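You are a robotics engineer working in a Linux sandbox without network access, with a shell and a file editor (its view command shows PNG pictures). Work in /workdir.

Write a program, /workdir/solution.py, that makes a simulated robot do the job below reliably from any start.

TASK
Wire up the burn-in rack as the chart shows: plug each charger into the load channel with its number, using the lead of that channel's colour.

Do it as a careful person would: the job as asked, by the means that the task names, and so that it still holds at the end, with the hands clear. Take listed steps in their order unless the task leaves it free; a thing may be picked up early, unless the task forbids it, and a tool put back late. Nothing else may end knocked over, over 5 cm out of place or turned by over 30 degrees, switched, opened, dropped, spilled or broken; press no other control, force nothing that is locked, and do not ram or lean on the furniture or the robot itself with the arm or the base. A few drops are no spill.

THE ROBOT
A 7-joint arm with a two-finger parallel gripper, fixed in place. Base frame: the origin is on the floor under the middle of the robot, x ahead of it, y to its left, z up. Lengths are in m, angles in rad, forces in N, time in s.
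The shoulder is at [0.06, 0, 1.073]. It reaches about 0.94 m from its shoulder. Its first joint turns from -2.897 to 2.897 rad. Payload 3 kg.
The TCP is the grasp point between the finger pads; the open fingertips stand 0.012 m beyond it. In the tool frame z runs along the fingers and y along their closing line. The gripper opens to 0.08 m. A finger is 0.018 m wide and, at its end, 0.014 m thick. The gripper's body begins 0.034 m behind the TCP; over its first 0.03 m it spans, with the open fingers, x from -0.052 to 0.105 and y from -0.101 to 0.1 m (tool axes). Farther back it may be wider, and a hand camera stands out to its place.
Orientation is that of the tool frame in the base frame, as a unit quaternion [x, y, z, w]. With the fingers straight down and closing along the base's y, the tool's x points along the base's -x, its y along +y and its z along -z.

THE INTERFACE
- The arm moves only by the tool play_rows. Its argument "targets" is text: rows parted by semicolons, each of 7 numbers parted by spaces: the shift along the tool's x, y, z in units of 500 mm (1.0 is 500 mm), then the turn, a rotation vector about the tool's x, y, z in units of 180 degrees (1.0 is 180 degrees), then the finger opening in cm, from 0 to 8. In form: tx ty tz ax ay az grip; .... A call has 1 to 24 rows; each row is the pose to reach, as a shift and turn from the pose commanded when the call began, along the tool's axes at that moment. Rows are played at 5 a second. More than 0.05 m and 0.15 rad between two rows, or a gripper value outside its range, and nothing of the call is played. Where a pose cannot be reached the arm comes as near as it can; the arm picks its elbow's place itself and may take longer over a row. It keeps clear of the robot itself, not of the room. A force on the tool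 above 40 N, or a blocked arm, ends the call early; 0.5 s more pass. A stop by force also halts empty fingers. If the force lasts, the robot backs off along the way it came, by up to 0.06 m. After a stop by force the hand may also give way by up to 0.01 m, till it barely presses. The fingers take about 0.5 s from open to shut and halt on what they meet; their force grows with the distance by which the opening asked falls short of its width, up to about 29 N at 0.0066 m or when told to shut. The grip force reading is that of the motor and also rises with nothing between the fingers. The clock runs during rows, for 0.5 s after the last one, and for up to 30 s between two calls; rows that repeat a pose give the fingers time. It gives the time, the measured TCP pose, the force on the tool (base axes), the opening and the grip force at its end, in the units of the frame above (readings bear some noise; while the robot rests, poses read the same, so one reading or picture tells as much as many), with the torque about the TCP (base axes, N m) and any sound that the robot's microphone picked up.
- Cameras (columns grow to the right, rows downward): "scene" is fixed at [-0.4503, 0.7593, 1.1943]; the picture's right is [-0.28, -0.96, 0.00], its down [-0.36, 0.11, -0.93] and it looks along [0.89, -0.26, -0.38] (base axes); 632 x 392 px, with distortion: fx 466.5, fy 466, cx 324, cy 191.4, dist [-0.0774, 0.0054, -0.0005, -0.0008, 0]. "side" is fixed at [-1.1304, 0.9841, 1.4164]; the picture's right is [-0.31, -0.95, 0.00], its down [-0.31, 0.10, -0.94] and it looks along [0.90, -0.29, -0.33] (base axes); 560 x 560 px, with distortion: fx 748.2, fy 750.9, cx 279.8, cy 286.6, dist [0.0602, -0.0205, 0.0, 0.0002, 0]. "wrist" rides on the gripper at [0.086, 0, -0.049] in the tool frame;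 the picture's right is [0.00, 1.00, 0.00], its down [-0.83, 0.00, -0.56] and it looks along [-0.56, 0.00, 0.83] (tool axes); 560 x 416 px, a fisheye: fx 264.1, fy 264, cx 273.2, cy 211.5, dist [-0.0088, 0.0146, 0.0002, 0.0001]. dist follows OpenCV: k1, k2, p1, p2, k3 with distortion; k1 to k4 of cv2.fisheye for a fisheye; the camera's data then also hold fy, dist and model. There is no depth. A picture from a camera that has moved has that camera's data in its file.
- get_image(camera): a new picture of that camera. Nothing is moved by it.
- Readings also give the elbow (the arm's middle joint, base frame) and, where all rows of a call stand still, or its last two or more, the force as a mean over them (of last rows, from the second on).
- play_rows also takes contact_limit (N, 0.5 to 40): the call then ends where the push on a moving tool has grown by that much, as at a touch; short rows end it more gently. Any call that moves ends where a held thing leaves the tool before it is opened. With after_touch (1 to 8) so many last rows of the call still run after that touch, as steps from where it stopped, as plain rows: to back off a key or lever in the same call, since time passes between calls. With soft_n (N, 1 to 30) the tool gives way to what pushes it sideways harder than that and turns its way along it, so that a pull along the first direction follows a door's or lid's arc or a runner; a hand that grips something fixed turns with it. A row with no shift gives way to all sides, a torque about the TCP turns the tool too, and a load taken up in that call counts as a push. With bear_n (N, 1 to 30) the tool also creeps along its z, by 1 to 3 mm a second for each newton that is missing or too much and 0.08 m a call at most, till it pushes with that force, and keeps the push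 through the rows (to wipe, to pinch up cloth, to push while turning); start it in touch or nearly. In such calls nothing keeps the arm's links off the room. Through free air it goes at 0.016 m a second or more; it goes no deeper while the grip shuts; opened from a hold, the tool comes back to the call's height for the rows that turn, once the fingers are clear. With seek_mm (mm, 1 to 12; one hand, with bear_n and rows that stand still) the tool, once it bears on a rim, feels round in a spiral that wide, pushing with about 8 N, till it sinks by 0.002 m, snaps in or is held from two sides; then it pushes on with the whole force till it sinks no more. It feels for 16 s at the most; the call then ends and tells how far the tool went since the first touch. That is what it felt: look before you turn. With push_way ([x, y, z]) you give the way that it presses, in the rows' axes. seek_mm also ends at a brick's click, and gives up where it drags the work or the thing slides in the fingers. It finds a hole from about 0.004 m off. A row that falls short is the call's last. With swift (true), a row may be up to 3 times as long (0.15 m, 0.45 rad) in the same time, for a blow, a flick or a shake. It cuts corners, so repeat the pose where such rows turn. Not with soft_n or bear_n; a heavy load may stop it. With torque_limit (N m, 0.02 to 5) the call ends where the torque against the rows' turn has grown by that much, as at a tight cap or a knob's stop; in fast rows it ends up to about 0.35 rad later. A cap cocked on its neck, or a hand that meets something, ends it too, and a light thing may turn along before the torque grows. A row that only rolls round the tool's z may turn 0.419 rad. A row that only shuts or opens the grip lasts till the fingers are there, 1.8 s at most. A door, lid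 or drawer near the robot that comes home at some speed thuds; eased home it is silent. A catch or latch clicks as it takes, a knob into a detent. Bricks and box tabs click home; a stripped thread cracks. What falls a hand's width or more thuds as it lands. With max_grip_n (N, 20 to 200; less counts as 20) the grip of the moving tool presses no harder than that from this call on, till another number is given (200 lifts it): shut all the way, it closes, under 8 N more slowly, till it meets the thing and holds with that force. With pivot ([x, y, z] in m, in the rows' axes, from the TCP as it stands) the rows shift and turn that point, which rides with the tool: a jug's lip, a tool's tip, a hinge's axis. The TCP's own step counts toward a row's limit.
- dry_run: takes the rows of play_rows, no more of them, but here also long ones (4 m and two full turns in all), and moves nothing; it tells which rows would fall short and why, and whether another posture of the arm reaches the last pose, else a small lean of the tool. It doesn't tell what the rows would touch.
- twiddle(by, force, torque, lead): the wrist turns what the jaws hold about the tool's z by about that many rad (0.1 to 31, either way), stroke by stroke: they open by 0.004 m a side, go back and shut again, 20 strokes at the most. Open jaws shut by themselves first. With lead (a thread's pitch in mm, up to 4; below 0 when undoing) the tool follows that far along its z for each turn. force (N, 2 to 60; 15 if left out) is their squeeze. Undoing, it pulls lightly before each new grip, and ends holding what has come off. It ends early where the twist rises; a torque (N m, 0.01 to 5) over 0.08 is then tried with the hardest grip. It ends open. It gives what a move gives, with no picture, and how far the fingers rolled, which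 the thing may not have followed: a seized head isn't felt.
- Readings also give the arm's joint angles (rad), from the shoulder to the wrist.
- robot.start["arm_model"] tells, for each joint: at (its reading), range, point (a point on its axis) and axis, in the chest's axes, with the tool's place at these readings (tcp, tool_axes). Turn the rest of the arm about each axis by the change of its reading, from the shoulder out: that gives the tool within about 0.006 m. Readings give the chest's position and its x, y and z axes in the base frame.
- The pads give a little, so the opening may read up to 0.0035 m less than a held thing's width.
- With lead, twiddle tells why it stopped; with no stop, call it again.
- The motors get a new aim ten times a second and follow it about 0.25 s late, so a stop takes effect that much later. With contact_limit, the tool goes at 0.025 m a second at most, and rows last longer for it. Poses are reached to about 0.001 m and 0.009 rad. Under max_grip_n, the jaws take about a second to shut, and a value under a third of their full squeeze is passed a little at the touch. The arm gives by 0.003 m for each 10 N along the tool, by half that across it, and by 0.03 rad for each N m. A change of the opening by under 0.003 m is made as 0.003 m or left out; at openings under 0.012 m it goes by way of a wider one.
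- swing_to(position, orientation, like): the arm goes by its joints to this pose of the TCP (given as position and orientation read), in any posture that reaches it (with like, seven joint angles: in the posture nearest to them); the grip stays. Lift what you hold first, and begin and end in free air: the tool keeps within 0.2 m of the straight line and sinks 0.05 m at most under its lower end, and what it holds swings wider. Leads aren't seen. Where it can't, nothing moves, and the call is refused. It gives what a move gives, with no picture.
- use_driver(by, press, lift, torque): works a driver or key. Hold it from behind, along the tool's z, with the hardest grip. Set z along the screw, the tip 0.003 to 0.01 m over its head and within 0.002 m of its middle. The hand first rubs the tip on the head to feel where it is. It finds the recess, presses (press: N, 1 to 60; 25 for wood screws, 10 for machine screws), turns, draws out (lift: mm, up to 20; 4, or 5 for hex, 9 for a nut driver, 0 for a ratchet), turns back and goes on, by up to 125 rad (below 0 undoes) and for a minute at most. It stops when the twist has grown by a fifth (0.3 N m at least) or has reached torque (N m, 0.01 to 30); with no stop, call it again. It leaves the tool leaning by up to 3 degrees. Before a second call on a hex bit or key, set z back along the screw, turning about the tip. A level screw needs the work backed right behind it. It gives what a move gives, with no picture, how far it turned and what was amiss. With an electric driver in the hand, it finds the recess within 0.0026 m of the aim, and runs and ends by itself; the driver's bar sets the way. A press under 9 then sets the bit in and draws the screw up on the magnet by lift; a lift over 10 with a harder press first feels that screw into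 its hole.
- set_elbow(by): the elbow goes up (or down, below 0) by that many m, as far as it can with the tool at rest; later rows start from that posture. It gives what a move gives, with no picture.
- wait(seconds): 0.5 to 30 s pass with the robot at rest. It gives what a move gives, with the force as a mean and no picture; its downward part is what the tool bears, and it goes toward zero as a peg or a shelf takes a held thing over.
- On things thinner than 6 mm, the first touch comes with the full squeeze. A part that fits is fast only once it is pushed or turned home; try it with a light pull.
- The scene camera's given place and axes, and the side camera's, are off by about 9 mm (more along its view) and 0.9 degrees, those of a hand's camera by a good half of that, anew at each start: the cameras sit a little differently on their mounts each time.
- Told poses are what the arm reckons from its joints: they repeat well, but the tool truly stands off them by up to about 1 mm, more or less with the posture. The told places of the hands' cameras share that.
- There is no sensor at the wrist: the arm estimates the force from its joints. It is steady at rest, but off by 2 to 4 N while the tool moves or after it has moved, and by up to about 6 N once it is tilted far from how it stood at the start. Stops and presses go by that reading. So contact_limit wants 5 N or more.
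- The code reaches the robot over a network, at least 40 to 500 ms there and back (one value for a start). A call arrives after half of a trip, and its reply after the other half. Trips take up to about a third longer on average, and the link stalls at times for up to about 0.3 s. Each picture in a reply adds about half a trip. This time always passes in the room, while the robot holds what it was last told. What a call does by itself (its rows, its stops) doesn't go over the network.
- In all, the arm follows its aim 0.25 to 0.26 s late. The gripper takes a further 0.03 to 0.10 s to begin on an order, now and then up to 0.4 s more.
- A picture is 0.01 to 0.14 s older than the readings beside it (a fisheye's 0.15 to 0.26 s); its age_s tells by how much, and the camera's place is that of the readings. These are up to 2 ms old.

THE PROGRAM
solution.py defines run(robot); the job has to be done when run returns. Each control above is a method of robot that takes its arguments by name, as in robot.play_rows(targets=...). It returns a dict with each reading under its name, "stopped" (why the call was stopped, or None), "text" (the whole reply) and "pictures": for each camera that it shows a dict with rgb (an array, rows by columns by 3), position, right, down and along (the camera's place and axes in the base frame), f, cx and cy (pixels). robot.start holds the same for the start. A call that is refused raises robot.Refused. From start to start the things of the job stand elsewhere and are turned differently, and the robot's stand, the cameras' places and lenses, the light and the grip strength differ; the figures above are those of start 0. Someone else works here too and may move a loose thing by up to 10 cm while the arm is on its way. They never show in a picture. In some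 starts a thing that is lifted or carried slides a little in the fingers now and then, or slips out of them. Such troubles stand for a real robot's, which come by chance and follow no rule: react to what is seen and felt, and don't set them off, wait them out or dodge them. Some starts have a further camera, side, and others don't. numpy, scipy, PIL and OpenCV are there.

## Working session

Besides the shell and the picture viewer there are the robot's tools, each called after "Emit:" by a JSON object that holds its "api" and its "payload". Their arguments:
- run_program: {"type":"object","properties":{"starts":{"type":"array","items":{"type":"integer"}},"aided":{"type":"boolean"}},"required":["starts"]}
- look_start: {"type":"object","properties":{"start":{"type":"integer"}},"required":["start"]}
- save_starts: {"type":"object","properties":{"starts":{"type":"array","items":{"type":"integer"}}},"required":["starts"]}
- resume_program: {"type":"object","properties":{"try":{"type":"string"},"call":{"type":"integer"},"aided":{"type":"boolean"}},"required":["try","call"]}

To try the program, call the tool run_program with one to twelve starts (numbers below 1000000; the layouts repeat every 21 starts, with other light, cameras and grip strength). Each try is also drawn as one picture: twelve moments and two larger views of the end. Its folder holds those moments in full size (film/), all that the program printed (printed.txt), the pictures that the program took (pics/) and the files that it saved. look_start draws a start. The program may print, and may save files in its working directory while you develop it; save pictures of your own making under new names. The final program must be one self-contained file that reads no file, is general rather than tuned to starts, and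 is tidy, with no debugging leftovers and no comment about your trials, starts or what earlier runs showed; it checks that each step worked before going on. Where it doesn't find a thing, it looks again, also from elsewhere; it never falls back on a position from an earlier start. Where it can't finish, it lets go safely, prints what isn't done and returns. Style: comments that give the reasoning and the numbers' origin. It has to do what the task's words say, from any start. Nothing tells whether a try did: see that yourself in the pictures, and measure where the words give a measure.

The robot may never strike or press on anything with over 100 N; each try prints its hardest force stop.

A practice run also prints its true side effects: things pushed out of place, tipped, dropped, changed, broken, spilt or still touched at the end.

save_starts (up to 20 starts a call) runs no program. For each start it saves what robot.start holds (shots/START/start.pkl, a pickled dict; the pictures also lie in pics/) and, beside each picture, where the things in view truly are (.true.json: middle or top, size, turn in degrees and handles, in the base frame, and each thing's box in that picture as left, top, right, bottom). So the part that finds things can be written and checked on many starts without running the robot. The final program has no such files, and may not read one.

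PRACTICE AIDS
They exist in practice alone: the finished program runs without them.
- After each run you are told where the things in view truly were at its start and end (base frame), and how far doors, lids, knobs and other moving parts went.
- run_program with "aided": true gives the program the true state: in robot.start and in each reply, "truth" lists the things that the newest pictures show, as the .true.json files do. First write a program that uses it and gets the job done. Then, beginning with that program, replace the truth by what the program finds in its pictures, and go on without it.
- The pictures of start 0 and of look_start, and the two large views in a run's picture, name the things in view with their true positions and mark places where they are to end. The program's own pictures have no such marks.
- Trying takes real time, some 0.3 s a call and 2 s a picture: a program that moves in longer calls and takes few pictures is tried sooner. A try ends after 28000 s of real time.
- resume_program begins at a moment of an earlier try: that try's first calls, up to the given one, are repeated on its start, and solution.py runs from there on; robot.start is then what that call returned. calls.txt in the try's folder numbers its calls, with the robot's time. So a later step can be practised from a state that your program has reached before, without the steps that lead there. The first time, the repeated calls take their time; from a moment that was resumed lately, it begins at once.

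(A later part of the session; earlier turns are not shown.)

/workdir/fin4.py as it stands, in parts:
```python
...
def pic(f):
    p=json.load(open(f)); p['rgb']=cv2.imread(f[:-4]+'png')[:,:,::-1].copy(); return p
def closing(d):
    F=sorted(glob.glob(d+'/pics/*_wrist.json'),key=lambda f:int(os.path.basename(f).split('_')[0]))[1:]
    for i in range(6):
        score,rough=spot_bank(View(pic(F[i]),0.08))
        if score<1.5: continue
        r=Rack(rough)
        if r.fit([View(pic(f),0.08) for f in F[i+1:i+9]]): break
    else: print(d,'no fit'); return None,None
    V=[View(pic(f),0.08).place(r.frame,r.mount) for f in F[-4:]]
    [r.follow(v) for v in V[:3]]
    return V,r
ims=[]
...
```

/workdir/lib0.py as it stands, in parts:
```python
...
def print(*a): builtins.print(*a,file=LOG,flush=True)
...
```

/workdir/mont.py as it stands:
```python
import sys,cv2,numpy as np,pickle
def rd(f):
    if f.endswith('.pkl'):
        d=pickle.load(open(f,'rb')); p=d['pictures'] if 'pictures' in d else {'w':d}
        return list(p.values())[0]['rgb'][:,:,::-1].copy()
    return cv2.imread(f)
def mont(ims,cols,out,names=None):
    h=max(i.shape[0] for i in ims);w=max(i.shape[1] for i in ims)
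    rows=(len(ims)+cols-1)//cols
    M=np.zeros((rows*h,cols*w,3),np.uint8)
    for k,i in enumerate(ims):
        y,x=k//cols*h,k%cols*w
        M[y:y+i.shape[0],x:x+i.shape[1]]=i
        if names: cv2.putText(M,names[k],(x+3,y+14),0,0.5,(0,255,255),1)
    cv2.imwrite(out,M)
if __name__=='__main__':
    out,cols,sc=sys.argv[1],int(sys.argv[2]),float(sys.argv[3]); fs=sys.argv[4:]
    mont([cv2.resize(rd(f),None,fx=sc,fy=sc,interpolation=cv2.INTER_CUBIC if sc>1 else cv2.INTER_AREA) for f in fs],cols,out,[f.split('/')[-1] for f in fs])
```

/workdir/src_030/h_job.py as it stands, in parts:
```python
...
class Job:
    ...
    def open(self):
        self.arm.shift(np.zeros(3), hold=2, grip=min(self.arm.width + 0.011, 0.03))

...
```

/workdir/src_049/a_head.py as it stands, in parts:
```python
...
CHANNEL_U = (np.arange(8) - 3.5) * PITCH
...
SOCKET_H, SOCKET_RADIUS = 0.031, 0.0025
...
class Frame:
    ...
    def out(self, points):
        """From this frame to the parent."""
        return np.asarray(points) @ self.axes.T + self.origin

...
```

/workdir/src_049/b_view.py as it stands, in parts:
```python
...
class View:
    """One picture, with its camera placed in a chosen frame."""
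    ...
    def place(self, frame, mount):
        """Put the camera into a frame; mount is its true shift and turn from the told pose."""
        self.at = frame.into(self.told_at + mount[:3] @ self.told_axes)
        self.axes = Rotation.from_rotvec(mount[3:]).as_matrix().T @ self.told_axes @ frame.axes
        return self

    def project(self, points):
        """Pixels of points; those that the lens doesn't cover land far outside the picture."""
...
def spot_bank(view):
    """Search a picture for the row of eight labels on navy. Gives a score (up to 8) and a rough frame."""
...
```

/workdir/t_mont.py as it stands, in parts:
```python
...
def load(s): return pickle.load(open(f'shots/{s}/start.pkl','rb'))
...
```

```bash
cd /workdir && cat > t60.py <<'E'
exec(open('dev.py').read())
R=[]
for s in [86,*range(1001,1021),*range(20001,20021),*range(700001,700021)]:
    if not os.path.exists(f'shots/{s}/start.pkl'): continue
    d=pickle.load(open(f'shots/{s}/start.pkl','rb')); w=d['pictures']['wrist']; v=View(w,0.08); m=v.clear>0
    g=w['rgb'].astype(np.float32); noise=np.median(abs(g-cv2.GaussianBlur(g,(0,0),1.2))[m]); mean=g[m].mean(0)
    sc=[spot_bank(View(p))[0] for p in d['pictures'].values()]
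    R.append((s,s%21,np.array(d['joint angles']),np.array(d['position']),mean,noise,max(sc),len(sc),Rotation.from_quat(d['orientation']).as_matrix()[2,2]))
def show(t,key,n=4):
    print(t)
    for r in sorted(R,key=key)[:n]: print('  ',r[0],'L',r[1],np.round(r[2],1),np.round(r[3],2),np.round(r[4]),'noise %.2f score %.1f cams %d down %.2f'%r[5:])
show('q1 high',lambda r:-r[2][0]); show('q1 low',lambda r:r[2][0],2); show('q3',lambda r:-abs(r[2][2])); show('low z',lambda r:r[3][2],2)
show('dark',lambda r:r[4].mean(),3); show('bright',lambda r:-r[4].mean(),3); show('noise',lambda r:-r[5],3); show('score',lambda r:r[6],3)
show('warm',lambda r:-r[4][0]/r[4][2],2); show('cold',lambda r:r[4][0]/r[4][2],2); show('tilt',lambda r:-r[8],2)
E
python3 t60.py
```

```text
q1 high
   20002 L 10 [2.  0.  0.  2.2 0.  0.9 2. ] [-0.15  0.49  1.02] [58. 84. 87.] noise 0.85 score 3.1 cams 3 down -1.00
   700001 L 8 [1.5 0.  0.  2.1 0.  1.  1.5] [0.09 0.55 1.06] [ 85. 100.  99.] noise 1.12 score 3.7 cams 3 down -1.00
   700007 L 14 [ 1.4 -0.1  0.5  2.2  0.1  1.   1.9] [-0.15  0.46  1.06] [70. 94. 92.] noise 0.63 score 3.0 cams 3 down -1.00
   700005 L 12 [ 1.4 -0.1  0.5  2.2  0.1  1.   1.9] [-0.12  0.47  1.06] [73. 98. 99.] noise 0.87 score 2.9 cams 3 down -1.00
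q1 low
   1007 L 20 [-1.1 -0.5 -0.   2.6 -0.   1.  -1.1] [ 0.22 -0.34  1.04] [61. 90. 96.] noise 0.57 score 3.2 cams 3 down -1.00
   1005 L 18 [-0.2 -0.5 -0.   2.6 -0.   1.  -0.2] [ 0.43 -0.09  1.06] [53. 90. 97.] noise 0.69 score 2.9 cams 3 down -1.00
q3
   86 L 2 [ 0.9 -0.7  1.   2.3  0.6  1.3  1.6] [-0.18  0.37  1.09] [56. 82. 86.] noise 0.67 score 2.9 cams 3 down -1.00
   20015 L 2 [ 1.1 -0.8  0.9  2.4  0.6  1.3  1.7] [-0.19  0.33  1.1 ] [ 64.  96. 102.] noise 0.63 score 3.2 cams 3 down -1.00
   1001 L 14 [ 1.1 -0.2  0.8  2.4  0.2  0.9  1.8] [-0.1   0.45  1.02] [ 80. 105. 114.] noise 1.78 score 2.8 cams 3 down -1.00
   1014 L 6 [ 0.9 -0.4  0.7  2.5  0.3  1.   1.5] [0.   0.43 1.04] [ 74.  99. 105.] noise 0.97 score 3.5 cams 3 down -1.00
low z
   20010 L 18 [-0.  -0.4 -0.   2.7 -0.   0.9 -0. ] [ 0.45 -0.    1.  ] [ 72. 112. 116.] noise 0.62 score 2.8 cams 3 down -1.00
   700008 L 15 [ 1.4 -0.3  0.1  2.6  0.   0.9  1.4] [0.13 0.42 1.01] [73. 88. 91.] noise 1.41 score 4.1 cams 3 down -1.00
dark
   1013 L 5 [ 1.3 -0.4  0.5  2.5  0.2  1.   1.7] [-0.06  0.41  1.04] [48. 74. 80.] noise 0.98 score 3.3 cams 3 down -1.00
   1003 L 16 [ 1.3 -0.4  0.5  2.4  0.2  1.1  1.7] [-0.06  0.42  1.07] [53. 75. 80.] noise 0.71 score 2.9 cams 3 down -1.00
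   1008 L 0 [ 0.3 -0.3  0.   2.5  0.   0.9  0.3] [0.46 0.15 1.03] [55. 80. 82.] noise 0.62 score 2.6 cams 3 down -1.00
bright
   1019 L 11 [ 0.7 -0.2  0.   2.2  0.   1.1  0.7] [0.43 0.33 1.1 ] [100. 136. 152.] noise 1.38 score 3.2 cams 3 down -1.00
   700014 L 0 [ 1.  -0.1  0.   2.3  0.   0.9  1. ] [0.33 0.41 1.01] [107. 133. 143.] noise 1.09 score 3.7 cams 3 down -1.00
   20004 L 12 [ 0.5 -0.3  0.   2.5  0.   1.   0.5] [0.44 0.21 1.05] [ 96. 128. 138.] noise 1.51 score 3.2 cams 3 down -1.00
noise
   20009 L 17 [ 1.  -0.   0.   2.2  0.   1.   1. ] [0.35 0.44 1.03] [77. 92. 92.] noise 1.81 score 3.7 cams 3 down -1.00
   1001 L 14 [ 1.1 -0.2  0.8  2.4  0.2  0.9  1.8] [-0.1   0.45  1.02] [ 80. 105. 114.] noise 1.78 score 2.8 cams 3 down -1.00
   20018 L 5 [ 0.7 -0.2  0.   2.3  0.   1.1  0.8] [0.4  0.34 1.1 ] [74. 92. 95.] noise 1.77 score 3.4 cams 3 down -1.00
score
   20006 L 14 [ 0.9 -0.   0.   2.2  0.   1.   0.9] [0.39 0.4  1.04] [76. 92. 94.] noise 1.69 score 2.6 cams 3 down -1.00
   700006 L 13 [ 0.4 -0.4  0.   2.5  0.   1.1  0.5] [0.42 0.18 1.07] [ 73. 104. 112.] noise 0.80 score 2.6 cams 3 down -1.00
   1008 L 0 [ 0.3 -0.3  0.   2.5  0.   0.9  0.3] [0.46 0.15 1.03] [55. 80. 82.] noise 0.62 score 2.6 cams 3 down -1.00
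warm
   1002 L 15 [ 1.1 -0.2  0.   2.5  0.   0.9  1.2] [0.24 0.4  1.01] [ 97. 113. 110.] noise 1.23 score 3.7 cams 3 down -1.00
   700001 L 8 [1.5 0.  0.  2.1 0.  1.  1.5] [0.09 0.55 1.06] [ 85. 100.  99.] noise 1.12 score 3.7 cams 3 down -1.00
cold
   20014 L 1 [ 1.1 -0.5  0.   2.7  0.   0.9  1.1] [0.22 0.32 1.02] [ 67. 116. 124.] noise 1.34 score 3.6 cams 3 down -1.00
   1005 L 18 [-0.2 -0.5 -0.   2.6 -0.   1.  -0.2] [ 0.43 -0.09  1.06] [53. 90. 97.] noise 0.69 score 2.9 cams 3 down -1.00
tilt
   1006 L 19 [-0.1 -0.3 -0.1  2.6 -0.   0.9 -0.2] [ 0.46 -0.08  1.02] [ 86. 105. 112.] noise 0.76 score 3.3 cams 3 down -1.00
   20014 L 1 [ 1.1 -0.5  0.   2.7  0.   0.9  1.1] [0.22 0.32 1.02] [ 67. 116. 124.] noise 1.34 score 3.6 cams 3 down -1.00
```

Emit:
{"api": "run_program", "payload": {"starts": [20002,20015,1001,700007,1013,1003,1019,700014,20009,1002,20014,1005]}}

```text
start 20002: the program ran to its end; ended at 1105 s after 604 calls; force stops 0; side effects: none; picture: runs/053_start20002/film.png
truly, at the start (base frame, m): red lead middle [0.184, 0.469, 0.742]; red flat plug middle [0.22, 0.555, 0.745], turned -35.0 degrees; red barrel plug middle [0.253, 0.532, 0.745], turned -35.0 degrees; yellow lead middle [0.052, 0.681, 0.742]; yellow flat plug middle [0.086, 0.768, 0.745], turned -34.0 degrees; yellow barrel plug middle [0.119, 0.746, 0.745], turned -34.0 degrees; green lead middle [0.326, 0.341, 0.742]; green flat plug middle [0.342, 0.433, 0.745], turned -26.0 degrees; green barrel plug middle [0.38, 0.419, 0.745], turned -23.0 degrees; blue lead middle [0.11, 0.601, 0.742]; blue flat plug middle [0.16, 0.68, 0.745], turned -44.0 degrees; blue barrel plug middle [0.189, 0.652, 0.745], turned -44.0 degrees; orange lead middle [0.39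, 0.209, 0.742]; orange flat plug middle [0.458, 0.274, 0.745], turned -59.0 degrees; orange barrel plug middle [0.479, 0.24, 0.746], turned -59.0 degrees; white lead middle [0.28, 0.434, 0.742]
truly, at the end (base frame, m): red lead middle [0.224, 0.659, 0.787]; red flat plug middle [0.306, 0.72, 0.852], turned -45.0 degrees; red barrel plug middle [0.225, 0.659, 0.771], turned -44.0 degrees; yellow lead middle [0.277, 0.604, 0.785]; yellow flat plug middle [0.35, 0.676, 0.852], turned -45.0 degrees; yellow barrel plug middle [0.267, 0.616, 0.773], turned -67.0 degrees; green lead middle [0.311, 0.571, 0.788]; green flat plug middle [0.394, 0.632, 0.852], turned -45.0 degrees; green barrel plug middle [0.313, 0.571, 0.772], turned -45.0 degrees; blue lead middle [0.353, 0.531, 0.79]; blue flat plug middle [0.437, 0.589, 0.852], turned -45.0 degrees; blue barrel plug middle [0.356, 0.528, 0.772], turned -45.0 degrees; orange lead middle [0.4, 0.483, 0.787]; orange flat plug middle [0.481, 0.545, 0.852], turned -45.0 degrees; orange barrel plug middle [0.4, 0.484, 0.771], turned -45.0 degrees; white lead middle [0.442, 0.438, 0.787]
A step with the purple lead failed: its barrel plug can't be gripped.
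A step with the purple lead failed: its barrel plug can't be gripped.
A step with the purple lead failed: the fingers didn't get down.
Channel 8: the black barrel plug snapped in, but the picture doesn't confirm it.

start 20015: the program ran to its end; ended at 970 s after 491 calls; force stops 0; side effects: none; picture: runs/053_start20015/film.png
truly, at the start (base frame, m): red lead middle [0.051, 0.589, 0.742]; red flat plug middle [0.106, 0.664, 0.745], turned -49.0 degrees; red barrel plug middle [0.133, 0.634, 0.745], turned -49.0 degrees; yellow lead middle [-0.1, 0.681, 0.742]; yellow flat plug middle [-0.043, 0.756, 0.745], turned -50.0 degrees; yellow barrel plug middle [-0.017, 0.725, 0.745], turned -50.0 degrees; green lead middle [0.142, 0.431, 0.742]; green flat plug middle [0.2, 0.503, 0.745], turned -49.0 degrees; green barrel plug middle [0.226, 0.476, 0.745], turned -53.0 degrees; blue lead middle [-0.032, 0.637, 0.742]; blue flat plug middle [0.025, 0.71, 0.745], turned -50.0 degrees; blue barrel plug middle [0.051, 0.68, 0.745], turned -50.0 degrees; orange lead middle [0.261, 0.294, 0.742]; orange flat plug middle [0.325, 0.363, 0.745], turned -56.0 degrees; orange barrel plug middle [0.347, 0.33, 0.745], turned -56.0 degrees; white lead middle [0.08, 0.474, 0.742]
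truly, at the end (base frame, m): red lead middle [0.082, 0.739, 0.791]; red flat plug middle [0.149, 0.796, 0.852], turned -45.0 degrees; red barrel plug middle [0.083, 0.73, 0.772], turned 129.0 degrees; yellow lead middle [0.122, 0.687, 0.783]; yellow flat plug middle [0.193, 0.753, 0.852], turned -45.0 degrees; yellow barrel plug middle [0.128, 0.686, 0.772], turned -45.0 degrees; green lead middle [0.162, 0.645, 0.785]; green flat plug middle [0.237, 0.709, 0.852], turned -45.0 degrees; green barrel plug middle [0.171, 0.643, 0.771], turned -45.0 degrees; blue lead middle [0.206, 0.604, 0.786]; blue flat plug middle [0.281, 0.665, 0.852], turned -45.0 degrees; blue barrel plug middle [0.215, 0.599, 0.772], turned -45.0 degrees; orange lead middle [0.254, 0.56, 0.788]; orange flat plug middle [0.325, 0.621, 0.852], turned -45.0 degrees; orange barrel plug middle [0.259, 0.555, 0.772], turned -44.0 degrees; white lead middle [0.287, 0.538, 0.791]
A step with the white lead failed: its barrel plug didn't go in.

start 1001: the program ran to its end; ended at 921 s after 492 calls; force stops 0; side effects: none; picture: runs/053_start1001/film.png
truly, at the start (base frame, m): red lead middle [0.097, 0.378, 0.742]; red flat plug middle [0.134, 0.464, 0.745], turned -36.0 degrees; red barrel plug middle [0.167, 0.441, 0.745], turned -35.0 degrees; yellow lead middle [-0.109, 0.693, 0.742]; yellow flat plug middle [-0.04, 0.757, 0.745], turned -60.0 degrees; yellow barrel plug middle [-0.02, 0.722, 0.745], turned -60.0 degrees; green lead middle [0.209, 0.413, 0.742]; green flat plug middle [0.246, 0.499, 0.745], turned -35.0 degrees; green barrel plug middle [0.278, 0.476, 0.745], turned -35.0 degrees; blue lead middle [-0.025, 0.567, 0.742]; blue flat plug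 middle [0.022, 0.648, 0.745], turned -42.0 degrees; blue barrel plug middle [0.052, 0.621, 0.745], turned -42.0 degrees; orange lead middle [0.321, 0.204, 0.742]; orange flat plug middle [0.337, 0.296, 0.745], turned -22.0 degrees; orange barrel plug middle [0.374, 0.281, 0.745], turned -22.0 degrees; white lead middle [0.122, 0.459, 0.742]
truly, at the end (base frame, m): red lead middle [0.11, 0.7, 0.787]; red flat plug middle [0.185, 0.761, 0.852], turned -45.0 degrees; red barrel plug middle [0.119, 0.695, 0.772], turned -45.0 degrees; yellow lead middle [0.162, 0.647, 0.782]; yellow flat plug middle [0.229, 0.717, 0.852], turned -45.0 degrees; yellow barrel plug middle [0.163, 0.651, 0.772], turned -44.0 degrees; green lead middle [0.238, 0.576, 0.796]; green flat plug middle [0.273, 0.674, 0.852], turned 135.0 degrees; green barrel plug middle [0.207, 0.606, 0.772], turned -88.0 degrees; blue lead middle [0.233, 0.59, 0.792]; blue flat plug middle [0.317, 0.63, 0.852], turned -45.0 degrees; blue barrel plug middle [0.251, 0.563, 0.772], turned -45.0 degrees; orange lead middle [0.288, 0.52, 0.784]; orange flat plug middle [0.361, 0.586, 0.851], turned -45.0 degrees; orange barrel plug middle [0.294, 0.519, 0.772], turned -45.0 degrees; white lead middle [0.332, 0.476, 0.784]
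A step with the green lead failed: its flat plug didn't go in.

start 700007: the program ran to its end; ended at 816 s after 445 calls; force stops 0; side effects: none; picture: runs/053_start700007/film.png
truly, at the start (base frame, m): red lead middle [0.097, 0.378, 0.742]; red flat plug middle [0.133, 0.464, 0.745], turned -36.0 degrees; red barrel plug middle [0.167, 0.441, 0.745], turned -35.0 degrees; yellow lead middle [-0.109, 0.693, 0.742]; yellow flat plug middle [-0.041, 0.757, 0.745], turned -60.0 degrees; yellow barrel plug middle [-0.02, 0.722, 0.745], turned -60.0 degrees; green lead middle [0.209, 0.413, 0.742]; green flat plug middle [0.245, 0.499, 0.745], turned -35.0 degrees; green barrel plug middle [0.278, 0.476, 0.745], turned -35.0 degrees; blue lead middle [-0.025, 0.567, 0.742]; blue flat plug middle [0.021, 0.648, 0.745], turned -42.0 degrees; blue barrel plug middle [0.051, 0.621, 0.745], turned -42.0 degrees; orange lead middle [0.321, 0.204, 0.742]; orange flat plug middle [0.336, 0.296, 0.745], turned -22.0 degrees; orange barrel plug middle [0.374, 0.281, 0.745], turned -22.0 degrees; white lead middle [0.122, 0.459, 0.742]
truly, at the end (base frame, m): red lead middle [0.144, 0.661, 0.803]; red flat plug middle [0.185, 0.761, 0.852], turned 135.0 degrees; red barrel plug middle [0.119, 0.695, 0.773], turned 135.0 degrees; yellow lead middle [0.167, 0.649, 0.787]; yellow flat plug middle [0.229, 0.717, 0.852], turned -45.0 degrees; yellow barrel plug middle [0.163, 0.65, 0.772], turned -114.0 degrees; green lead middle [0.19, 0.634, 0.79]; green flat plug middle [0.273, 0.673, 0.852], turned -45.0 degrees; green barrel plug middle [0.206, 0.607, 0.772], turned -45.0 degrees; blue lead middle [0.241, 0.569, 0.786]; blue flat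 plug middle [0.316, 0.63, 0.852], turned -45.0 degrees; blue barrel plug middle [0.25, 0.563, 0.772], turned -45.0 degrees; orange lead middle [0.284, 0.524, 0.786]; orange flat plug middle [0.36, 0.586, 0.852], turned -45.0 degrees; orange barrel plug middle [0.294, 0.52, 0.772], turned -47.0 degrees; white lead middle [0.332, 0.476, 0.783]

start 1013: the program ran to its end; ended at 1031 s after 532 calls; force stops 0; side effects: none; picture: runs/053_start1013/film.png
truly, at the start (base frame, m): red lead middle [0.133, 0.554, 0.742]; red flat plug middle [0.208, 0.61, 0.745], turned -65.0 degrees; red barrel plug middle [0.225, 0.574, 0.745], turned -64.0 degrees; yellow lead middle [0.03, 0.725, 0.742]; yellow flat plug middle [0.084, 0.802, 0.745], turned -48.0 degrees; yellow barrel plug middle [0.111, 0.772, 0.745], turned -48.0 degrees; green lead middle [0.255, 0.41, 0.744]; green flat plug middle [0.321, 0.478, 0.745], turned -55.0 degrees; green barrel plug middle [0.341, 0.444, 0.745], turned -57.0 degrees; blue lead middle [0.086, 0.544, 0.744]; blue flat plug middle [0.108, 0.634, 0.745], turned -25.0 degrees; blue barrel plug middle [0.145, 0.617, 0.746], turned -26.0 degrees; orange lead middle [0.379, 0.241, 0.742]; orange flat plug middle [0.435, 0.316, 0.745], turned -48.0 degrees; orange barrel plug middle [0.461, 0.285, 0.745], turned -50.0 degrees; white lead middle [0.217, 0.442, 0.742]
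truly, at the end (base frame, m): red lead middle [0.18, 0.702, 0.788]; red flat plug middle [0.256, 0.761, 0.852], turned -45.0 degrees; red barrel plug middle [0.19, 0.695, 0.771], turned -45.0 degrees; yellow lead middle [0.227, 0.652, 0.784]; yellow flat plug middle [0.3, 0.717, 0.852], turned -45.0 degrees; yellow barrel plug middle [0.234, 0.651, 0.772], turned -45.0 degrees; green lead middle [0.272, 0.607, 0.784]; green flat plug middle [0.344, 0.673, 0.852], turned -45.0 degrees; green barrel plug middle [0.278, 0.607, 0.772], turned -45.0 degrees; blue lead middle [0.318, 0.565, 0.788]; blue flat plug middle [0.387, 0.63, 0.852], turned -45.0 degrees; blue barrel plug middle [0.322, 0.563, 0.772], turned -43.0 degrees; orange lead middle [0.35, 0.541, 0.788]; orange flat plug middle [0.431, 0.586, 0.852], turned -45.0 degrees; orange barrel plug middle [0.365, 0.519, 0.772], turned -45.0 degrees; white lead middle [0.403, 0.476, 0.784]
A step with the blue lead failed: its barrel plug didn't go in.

start 1003: the program ran to its end; ended at 956 s after 481 calls; force stops 0; side effects: none; picture: runs/053_start1003/film.png
truly, at the start (base frame, m): red lead middle [0.182, 0.52, 0.742]; red flat plug middle [0.192, 0.614, 0.745], turned -18.0 degrees; red barrel plug middle [0.23, 0.599, 0.745], turned -18.0 degrees; yellow lead middle [0.043, 0.771, 0.742]; yellow flat plug middle [0.122, 0.822, 0.745], turned -70.0 degrees; yellow barrel plug middle [0.136, 0.784, 0.745], turned -70.0 degrees; green lead middle [0.289, 0.426, 0.742]; green flat plug middle [0.347, 0.499, 0.745], turned -51.0 degrees; green barrel plug middle [0.372, 0.469, 0.745], turned -51.0 degrees; blue lead middle [0.04, 0.595, 0.742]; blue flat plug middle [0.104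, 0.664, 0.745], turned -55.0 degrees; blue barrel plug middle [0.127, 0.631, 0.745], turned -55.0 degrees; orange lead middle [0.313, 0.247, 0.742]; orange flat plug middle [0.377, 0.316, 0.746], turned -56.0 degrees; orange barrel plug middle [0.4, 0.281, 0.746], turned -55.0 degrees; white lead middle [0.184, 0.459, 0.744]
truly, at the end (base frame, m): red lead middle [0.185, 0.7, 0.789]; red flat plug middle [0.256, 0.761, 0.852], turned -45.0 degrees; red barrel plug middle [0.19, 0.694, 0.772], turned -44.0 degrees; yellow lead middle [0.217, 0.676, 0.789]; yellow flat plug middle [0.3, 0.717, 0.852], turned -45.0 degrees; yellow barrel plug middle [0.234, 0.651, 0.772], turned -45.0 degrees; green lead middle [0.272, 0.607, 0.784]; green flat plug middle [0.344, 0.673, 0.852], turned -45.0 degrees; green barrel plug middle [0.278, 0.607, 0.772], turned -45.0 degrees; blue lead middle [0.327, 0.559, 0.786]; blue flat plug middle [0.387, 0.629, 0.852], turned -45.0 degrees; blue barrel plug middle [0.321, 0.563, 0.772], turned -30.0 degrees; orange lead middle [0.349, 0.545, 0.788]; orange flat plug middle [0.431, 0.586, 0.852], turned -45.0 degrees; orange barrel plug middle [0.365, 0.519, 0.772], turned -44.0 degrees; white lead middle [0.403, 0.476, 0.783]
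Channel 4: the blue barrel plug snapped in, but the picture doesn't confirm it.

start 1019: the program ran to its end; ended at 999 s after 521 calls; force stops 0; side effects: none; picture: runs/053_start1019/film.png
truly, at the start (base frame, m): red lead middle [0.19, 0.517, 0.742]; red flat plug middle [0.244, 0.593, 0.745], turned -47.0 degrees; red barrel plug middle [0.271, 0.564, 0.745], turned -47.0 degrees; yellow lead middle [0.074, 0.704, 0.742]; yellow flat plug middle [0.139, 0.772, 0.745], turned -56.0 degrees; yellow barrel plug middle [0.161, 0.739, 0.745], turned -56.0 degrees; green lead middle [0.346, 0.399, 0.742]; green flat plug middle [0.397, 0.477, 0.745], turned -46.0 degrees; green barrel plug middle [0.425, 0.449, 0.745], turned -46.0 degrees; blue lead middle [0.145, 0.587, 0.742]; blue flat plug middle [0.188, 0.67, 0.745], turned -40.0 degrees; blue barrel plug middle [0.219, 0.645, 0.745], turned -40.0 degrees; orange lead middle [0.485, 0.271, 0.744]; orange flat plug middle [0.519, 0.359, 0.745], turned -34.0 degrees; orange barrel plug middle [0.553, 0.335, 0.746], turned -35.0 degrees; white lead middle [0.275, 0.438, 0.742]
truly, at the end (base frame, m): red lead middle [0.238, 0.702, 0.791]; red flat plug middle [0.327, 0.761, 0.852], turned -45.0 degrees; red barrel plug middle [0.239, 0.701, 0.771], turned -44.0 degrees; yellow lead middle [0.285, 0.655, 0.792]; yellow flat plug middle [0.37, 0.717, 0.852], turned -45.0 degrees; yellow barrel plug middle [0.283, 0.657, 0.772], turned -44.0 degrees; green lead middle [0.328, 0.617, 0.787]; green flat plug middle [0.414, 0.673, 0.852], turned -45.0 degrees; green barrel plug middle [0.327, 0.614, 0.772], turned -45.0 degrees; blue lead middle [0.372, 0.569, 0.791]; blue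 flat plug middle [0.458, 0.63, 0.852], turned -45.0 degrees; blue barrel plug middle [0.371, 0.57, 0.772], turned -44.0 degrees; orange lead middle [0.417, 0.525, 0.788]; orange flat plug middle [0.502, 0.586, 0.852], turned -45.0 degrees; orange barrel plug middle [0.415, 0.527, 0.772], turned -44.0 degrees; white lead middle [0.462, 0.478, 0.789]
A step with the black lead failed: there is no room to grip its lead.
A step with the black lead failed: there is no room to grip its lead.

start 700014: the program ran to its end; ended at 992 s after 488 calls; force stops 0; side effects: none; picture: runs/053_start700014/film.png
truly, at the start (base frame, m): red lead middle [0.182, 0.518, 0.742]; red flat plug middle [0.25, 0.582, 0.745], turned -59.0 degrees; red barrel plug middle [0.271, 0.548, 0.745], turned -59.0 degrees; yellow lead middle [0.147, 0.742, 0.742]; yellow flat plug middle [0.154, 0.835, 0.745], turned -17.0 degrees; yellow barrel plug middle [0.192, 0.824, 0.745], turned -17.0 degrees; green lead middle [0.352, 0.425, 0.742]; green flat plug middle [0.401, 0.505, 0.745], turned -44.0 degrees; green barrel plug middle [0.43, 0.477, 0.745], turned -44.0 degrees; blue lead middle [0.124, 0.698, 0.744]; blue flat plug middle [0.214, 0.735, 0.745], turned -77.0 degrees; blue barrel plug middle [0.207, 0.71, 0.745], turned -62.0 degrees; orange lead middle [0.516, 0.226, 0.742]; orange flat plug middle [0.511, 0.32, 0.745], turned -10.0 degrees; orange barrel plug middle [0.551, 0.313, 0.745], turned -10.0 degrees; white lead middle [0.297, 0.492, 0.742]
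truly, at the end (base frame, m): red lead middle [0.251, 0.704, 0.79]; red flat plug middle [0.33, 0.773, 0.852], turned -45.0 degrees; red barrel plug middle [0.26, 0.695, 0.772], turned -45.0 degrees; yellow lead middle [0.297, 0.656, 0.789]; yellow flat plug middle [0.374, 0.729, 0.852], turned -45.0 degrees; yellow barrel plug middle [0.304, 0.651, 0.772], turned -45.0 degrees; green lead middle [0.34, 0.612, 0.788]; green flat plug middle [0.418, 0.686, 0.852], turned -45.0 degrees; green barrel plug middle [0.348, 0.607, 0.772], turned -45.0 degrees; blue lead middle [0.383, 0.572, 0.789]; blue flat plug middle [0.462, 0.642, 0.852], turned -45.0 degrees; blue barrel plug middle [0.392, 0.563, 0.772], turned -45.0 degrees; orange lead middle [0.429, 0.524, 0.789]; orange flat plug middle [0.506, 0.598, 0.852], turned -45.0 degrees; orange barrel plug middle [0.436, 0.519, 0.772], turned -45.0 degrees; white lead middle [0.482, 0.474, 0.788]
A step with the white lead failed: its barrel plug didn't go in.

start 20009: the program ran to its end; ended at 1194 s after 667 calls; force stops 0; side effects: none; picture: runs/053_start20009/film.png
truly, at the start (base frame, m): red lead middle [0.227, 0.48, 0.743]; red flat plug middle [0.223, 0.573, 0.745], turned -8.0 degrees; red barrel plug middle [0.261, 0.566, 0.746], turned -12.0 degrees; yellow lead middle [0.145, 0.705, 0.742]; yellow flat plug middle [0.137, 0.798, 0.745], turned -7.0 degrees; yellow barrel plug middle [0.176, 0.793, 0.745], turned -7.0 degrees; green lead middle [0.328, 0.407, 0.742]; green flat plug middle [0.371, 0.491, 0.745], turned -40.0 degrees; green barrel plug middle [0.402, 0.465, 0.745], turned -40.0 degrees; blue lead middle [0.125, 0.632, 0.743]; blue flat plug middle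 [0.193, 0.695, 0.745], turned -60.0 degrees; blue barrel plug middle [0.214, 0.661, 0.745], turned -60.0 degrees; orange lead middle [0.492, 0.269, 0.744]; orange flat plug middle [0.513, 0.361, 0.745], turned -27.0 degrees; orange barrel plug middle [0.548, 0.344, 0.746], turned -23.0 degrees; white lead middle [0.275, 0.494, 0.743]
truly, at the end (base frame, m): red lead middle [0.266, 0.679, 0.783]; red flat plug middle [0.327, 0.761, 0.852], turned -45.0 degrees; red barrel plug middle [0.266, 0.676, 0.772], turned 118.0 degrees; yellow lead middle [0.298, 0.643, 0.789]; yellow flat plug middle [0.37, 0.717, 0.852], turned -45.0 degrees; yellow barrel plug middle [0.31, 0.632, 0.772], turned -44.0 degrees; green lead middle [0.342, 0.599, 0.787]; green flat plug middle [0.414, 0.673, 0.852], turned -45.0 degrees; green barrel plug middle [0.355, 0.589, 0.772], turned -44.0 degrees; blue lead middle [0.387, 0.557, 0.787]; blue flat plug middle [0.458, 0.63, 0.852], turned -45.0 degrees; blue barrel plug middle [0.4, 0.546, 0.772], turned -44.0 degrees; orange lead middle [0.434, 0.507, 0.785]; orange flat plug middle [0.502, 0.586, 0.852], turned -45.0 degrees; orange barrel plug middle [0.444, 0.503, 0.772], turned -44.0 degrees; white lead middle [0.505, 0.448, 0.79]
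A step with the yellow lead failed: it slipped out of the fingers.
A step with the white lead failed: there is no room to grip its lead.
A step with the white lead failed: there is no room to grip its lead.
A step with the white lead failed: the fingers didn't get down.
A step with the white lead failed: there is no room to grip its lead.
A step with the white lead failed: the fingers didn't get down.
A step with the white lead failed: the fingers didn't get down.
A step with the white lead failed: the fingers didn't get down.
A step with the white lead failed: the fingers didn't get down.

start 1002: the program ran to its end; ended at 971 s after 451 calls; force stops 0; side effects: none; picture: runs/053_start1002/film.png
truly, at the start (base frame, m): red lead middle [0.06, 0.581, 0.742]; red flat plug middle [0.141, 0.628, 0.745], turned -72.0 degrees; red barrel plug middle [0.153, 0.59, 0.745], turned -72.0 degrees; yellow lead middle [-0.11, 0.703, 0.742]; yellow flat plug middle [-0.038, 0.764, 0.745], turned -63.0 degrees; yellow barrel plug middle [-0.019, 0.728, 0.745], turned -63.0 degrees; green lead middle [0.176, 0.426, 0.742]; green flat plug middle [0.25, 0.484, 0.745], turned -65.0 degrees; green barrel plug middle [0.268, 0.448, 0.745], turned -64.0 degrees; blue lead middle [-0.057, 0.584, 0.743]; blue flat plug middle [0.027, 0.624, 0.745], turned -77.0 degrees; blue barrel plug middle [0.036, 0.585, 0.746], turned -77.0 degrees; orange lead middle [0.292, 0.259, 0.742]; orange flat plug middle [0.361, 0.323, 0.745], turned -60.0 degrees; orange barrel plug middle [0.381, 0.289, 0.745], turned -60.0 degrees; white lead middle [0.117, 0.429, 0.744]
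truly, at the end (base frame, m): red lead middle [0.124, 0.692, 0.786]; red flat plug middle [0.185, 0.761, 0.852], turned -45.0 degrees; red barrel plug middle [0.119, 0.694, 0.772], turned -49.0 degrees; yellow lead middle [0.145, 0.677, 0.79]; yellow flat plug middle [0.229, 0.717, 0.852], turned -45.0 degrees; yellow barrel plug middle [0.163, 0.651, 0.772], turned -45.0 degrees; green lead middle [0.2, 0.607, 0.783]; green flat plug middle [0.273, 0.674, 0.852], turned -45.0 degrees; green barrel plug middle [0.207, 0.607, 0.771], turned -45.0 degrees; blue lead middle [0.245, 0.566, 0.784]; blue flat plug middle [0.316, 0.63, 0.852], turned -45.0 degrees; blue barrel plug middle [0.251, 0.563, 0.772], turned -45.0 degrees; orange lead middle [0.289, 0.52, 0.783]; orange flat plug middle [0.36, 0.586, 0.852], turned -45.0 degrees; orange barrel plug middle [0.295, 0.52, 0.772], turned -45.0 degrees; white lead middle [0.337, 0.473, 0.783]

start 20014: the program ran to its end; ended at 1140 s after 543 calls; force stops 0; side effects: none; picture: runs/053_start20014/film.png
truly, at the start (base frame, m): red lead middle [0.575, 0.299, 0.742]; red flat plug middle [0.663, 0.33, 0.745], turned -83.0 degrees; red barrel plug middle [0.668, 0.29, 0.745], turned -83.0 degrees; yellow lead middle [0.655, 0.534, 0.742]; yellow flat plug middle [0.748, 0.548, 0.745], turned -94.0 degrees; yellow barrel plug middle [0.745, 0.508, 0.745], turned -94.0 degrees; green lead middle [0.569, 0.115, 0.744]; green flat plug middle [0.652, 0.156, 0.745], turned -76.0 degrees; green barrel plug middle [0.662, 0.122, 0.746], turned -74.0 degrees; blue lead middle [0.531, 0.438, 0.742]; blue flat plug middle [0.624, 0.445, 0.745], turned -98.0 degrees; blue barrel plug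 middle [0.618, 0.406, 0.745], turned -98.0 degrees; orange lead middle [0.59, -0.044, 0.742]; orange flat plug middle [0.677, -0.01, 0.745], turned -81.0 degrees; orange barrel plug middle [0.683, -0.05, 0.745], turned -81.0 degrees; white lead middle [0.592, 0.238, 0.742]
truly, at the end (base frame, m): red lead middle [0.715, 0.423, 0.791]; red flat plug middle [0.819, 0.407, 0.852], turned -90.0 degrees; red barrel plug middle [0.714, 0.418, 0.772], turned -89.0 degrees; yellow lead middle [0.713, 0.36, 0.79]; yellow flat plug middle [0.819, 0.345, 0.852], turned -90.0 degrees; yellow barrel plug middle [0.714, 0.356, 0.772], turned -89.0 degrees; green lead middle [0.714, 0.296, 0.788]; green flat plug middle [0.819, 0.283, 0.852], turned -90.0 degrees; green barrel plug middle [0.715, 0.294, 0.772], turned -89.0 degrees; blue lead middle [0.716, 0.239, 0.791]; blue flat plug middle [0.819, 0.221, 0.852], turned -90.0 degrees; blue barrel plug middle [0.715, 0.232, 0.772], turned -90.0 degrees; orange lead middle [0.718, 0.172, 0.794]; orange flat plug middle [0.819, 0.159, 0.852], turned -90.0 degrees; orange barrel plug middle [0.715, 0.17, 0.772], turned -88.0 degrees; white lead middle [0.725, 0.135, 0.793]
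A step with the yellow lead failed: the fingers shut to 0.0000 m.
A step with the yellow lead failed: the fingers shut to 0.0000 m.

start 1005: the program ran to its end; ended at 1136 s after 491 calls; force stops 0; side effects: none; picture: runs/053_start1005/film.png
truly, at the start (base frame, m): red lead middle [0.378, 0.219, 0.744]; red flat plug middle [0.455, 0.276, 0.745], turned -63.0 degrees; red barrel plug middle [0.467, 0.236, 0.745], turned -63.0 degrees; yellow lead middle [0.357, 0.524, 0.742]; yellow flat plug middle [0.425, 0.589, 0.745], turned -59.0 degrees; yellow barrel plug middle [0.446, 0.555, 0.745], turned -59.0 degrees; green lead middle [0.574, 0.144, 0.742]; green flat plug middle [0.622, 0.224, 0.745], turned -43.0 degrees; green barrel plug middle [0.651, 0.197, 0.745], turned -43.0 degrees; blue lead middle [0.374, 0.243, 0.743]; blue flat plug middle [0.388, 0.333, 0.745], turned -26.0 degrees; blue barrel plug middle [0.427, 0.321, 0.745], turned -20.0 degrees; orange lead middle [0.675, -0.039, 0.742]; orange flat plug middle [0.711, 0.048, 0.745], turned -35.0 degrees; orange barrel plug middle [0.744, 0.025, 0.745], turned -35.0 degrees; white lead middle [0.514, 0.202, 0.742]
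truly, at the end (base frame, m): red lead middle [0.463, 0.418, 0.787]; red flat plug middle [0.539, 0.478, 0.852], turned -45.0 degrees; red barrel plug middle [0.473, 0.412, 0.771], turned -45.0 degrees; yellow lead middle [0.51, 0.369, 0.785]; yellow flat plug middle [0.583, 0.434, 0.852], turned -45.0 degrees; yellow barrel plug middle [0.517, 0.368, 0.772], turned -45.0 degrees; green lead middle [0.558, 0.321, 0.783]; green flat plug middle [0.626, 0.391, 0.852], turned -45.0 degrees; green barrel plug middle [0.56, 0.324, 0.772], turned -45.0 degrees; blue lead middle [0.595, 0.286, 0.785]; blue flat plug middle [0.671, 0.346, 0.852], turned -45.0 degrees; blue barrel plug middle [0.604, 0.28, 0.771], turned -45.0 degrees; orange lead middle [0.644, 0.233, 0.783]; orange flat plug middle [0.714, 0.303, 0.852], turned -45.0 degrees; orange barrel plug middle [0.648, 0.236, 0.772], turned 44.0 degrees; white lead middle [0.67, 0.21, 0.786]
A step with the black lead failed: its barrel plug can't be gripped.
```

```bash
cd /workdir && python3 fin4.py runs/053_start* | cut -c1-125
```

```text
tart1001 flat -2.0 -1.0 -1.0 -1.0 -0.5 -1.5 -1.0 -1.5 | barrel -1.0 -1.5 0.0 -0.5 -2.0 -1.0 -1.5 -1.0 | bank mm [0.  0.3] | "
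tart1002 flat -1.5 -1.0 -1.0 -1.0 -1.0 -1.0 -0.5 -1.5 | barrel -1.0 -2.0 -1.0 -1.0 -2.0 -1.0 -1.0 -0.5 | bank mm [0.1 0.4] | 
tart1003 flat -1.5 -0.5 -1.0 -0.5 -0.5 -0.5 0.0 -1.5 | barrel -1.0 -2.5 -1.5 4.5 -2.0 -1.0 -1.0 -0.5 | bank mm [-0.  -0.3] | 
tart1005 flat -1.0 -1.0 -1.0 -1.0 -0.5 -1.5 -0.5 -1.0 | barrel -2.0 -2.0 -2.0 -1.0 -1.0 -0.5 -0.5 0.0 | bank mm [-0.   0.1] |
tart1013 flat -1.0 0.0 -0.5 -0.5 -0.5 -1.0 -0.5 -1.5 | barrel -1.5 -2.0 -2.0 -1.5 -2.0 -1.5 -1.5 -0.5 | bank mm [-0.1 -0.4] |
tart1019 flat -1.5 -0.5 -1.0 -0.5 0.0 -1.0 -1.0 -1.0 | barrel -1.5 -1.5 -1.0 -1.0 -1.5 -1.0 -1.5 -1.0 | bank mm [ 0.1 -0.1] |
art20002 flat -2.0 -0.5 -1.5 -1.0 -1.5 -1.5 -1.5 -2.0 | barrel -1.5 -1.5 -1.5 -1.0 -1.5 -1.0 -1.0 inf | bank mm [ 0.3 -0.1] |
art20009 flat -1.5 -1.0 -0.5 -1.0 0.0 -1.0 0.0 -1.0 | barrel -2.5 -2.0 -1.5 -1.5 -2.0 -1.0 -1.0 0.0 | bank mm [ 0.2 -0. ] | '
art20014 flat 0.0 -0.5 -1.0 -1.0 -1.0 -1.0 -1.5 -2.0 | barrel -2.0 -1.5 -1.0 -1.0 -1.0 -1.5 -1.0 -1.0 | bank mm [-0.3  0.4] |
art20015 flat -2.0 -2.0 -1.5 -1.5 -1.0 -2.0 -0.5 -1.5 | barrel -3.0 -3.0 -3.0 -2.0 -1.5 -0.5 0.0 2.0 | bank mm [1.  0.1] | "A
rt700007 flat -1.0 -0.5 -1.0 -1.0 -1.0 -1.5 -0.5 -1.5 | barrel -2.0 -0.5 -1.0 -1.0 -1.5 -0.5 -1.5 -0.5 | bank mm [ 0.2 -0.2] 
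rt700014 flat -1.0 -0.5 -1.5 -1.5 -1.0 -2.0 -1.5 -2.0 | barrel -1.0 -1.0 -1.5 -1.0 -2.0 -1.5 -1.5 -1.0 | bank mm [-0.5  0.1] 
```

View /workdir/v/a.png

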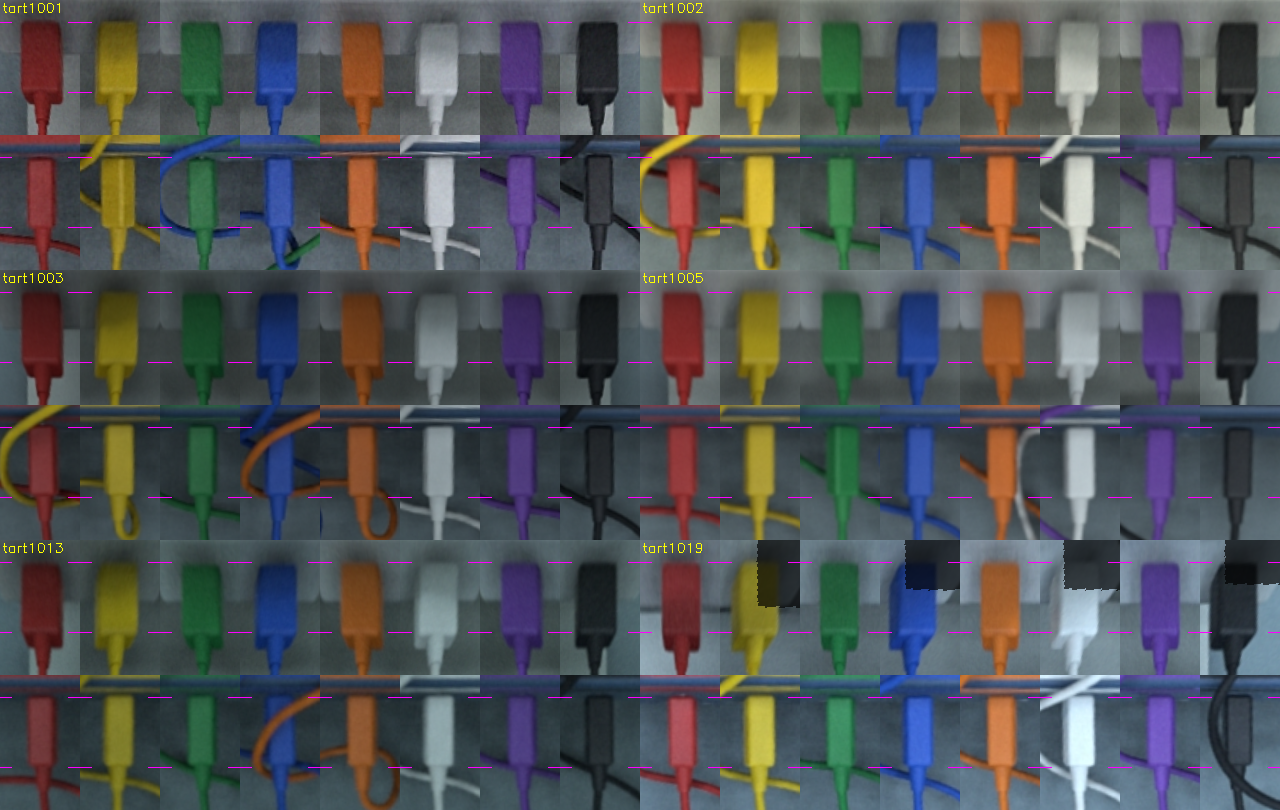

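View /workdir/v/b.png

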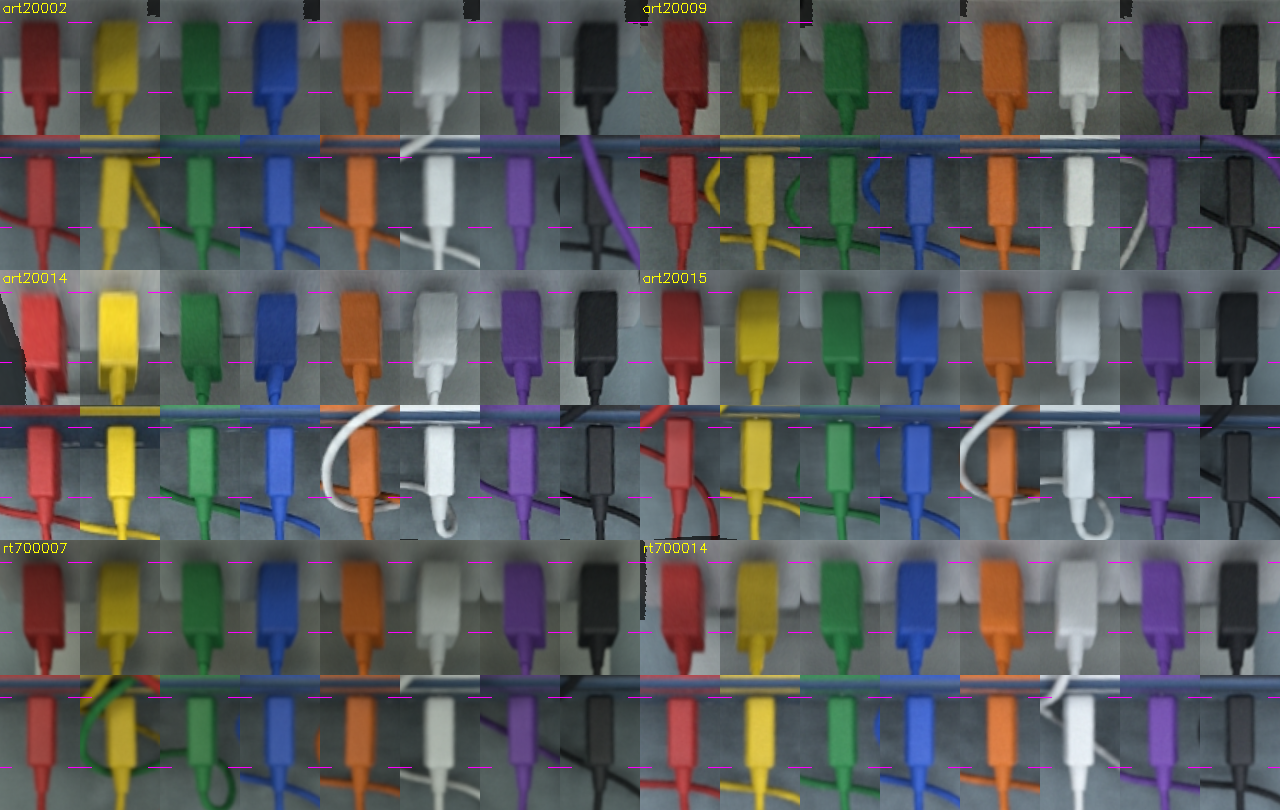

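```bash
cd /workdir && cat > t61.py <<'E'
src=open('fin4.py').read().split('ims=[]')[0]; exec(src)
d='runs/053_start20002'; V,r=closing(d)
F=sorted(glob.glob(d+'/pics/*_wrist.json'),key=lambda f:int(os.path.basename(f).split('_')[0]))
tgt=r.bank.out((CHANNEL_U[1],-0.012,SOCKET_H)); ims=[]
for f in F[12:]:
    v=View(pic(f),0.08).place(r.frame,r.mount); q=v.project(tgt); dist=np.linalg.norm(v.at-tgt)
    if dist<0.2 and 40<q[0]<520 and 40<q[1]<376 and v.clear[int(q[1]),int(q[0])]:
        x,y=np.rint(q).astype(int); im=cv2.resize(v.rgb[y-40:y+40,x-40:x+40][::-1,::-1,::-1].copy(),None,fx=3,fy=3,interpolation=cv2.INTER_CUBIC)
        cv2.putText(im,os.path.basename(f)[:3],(2,14),0,.5,(0,255,255),1); ims.append(im)
print(len(ims)); mont(ims[-10:],5,'v/a.png')
E
python3 t61.py
```

```text
7
```

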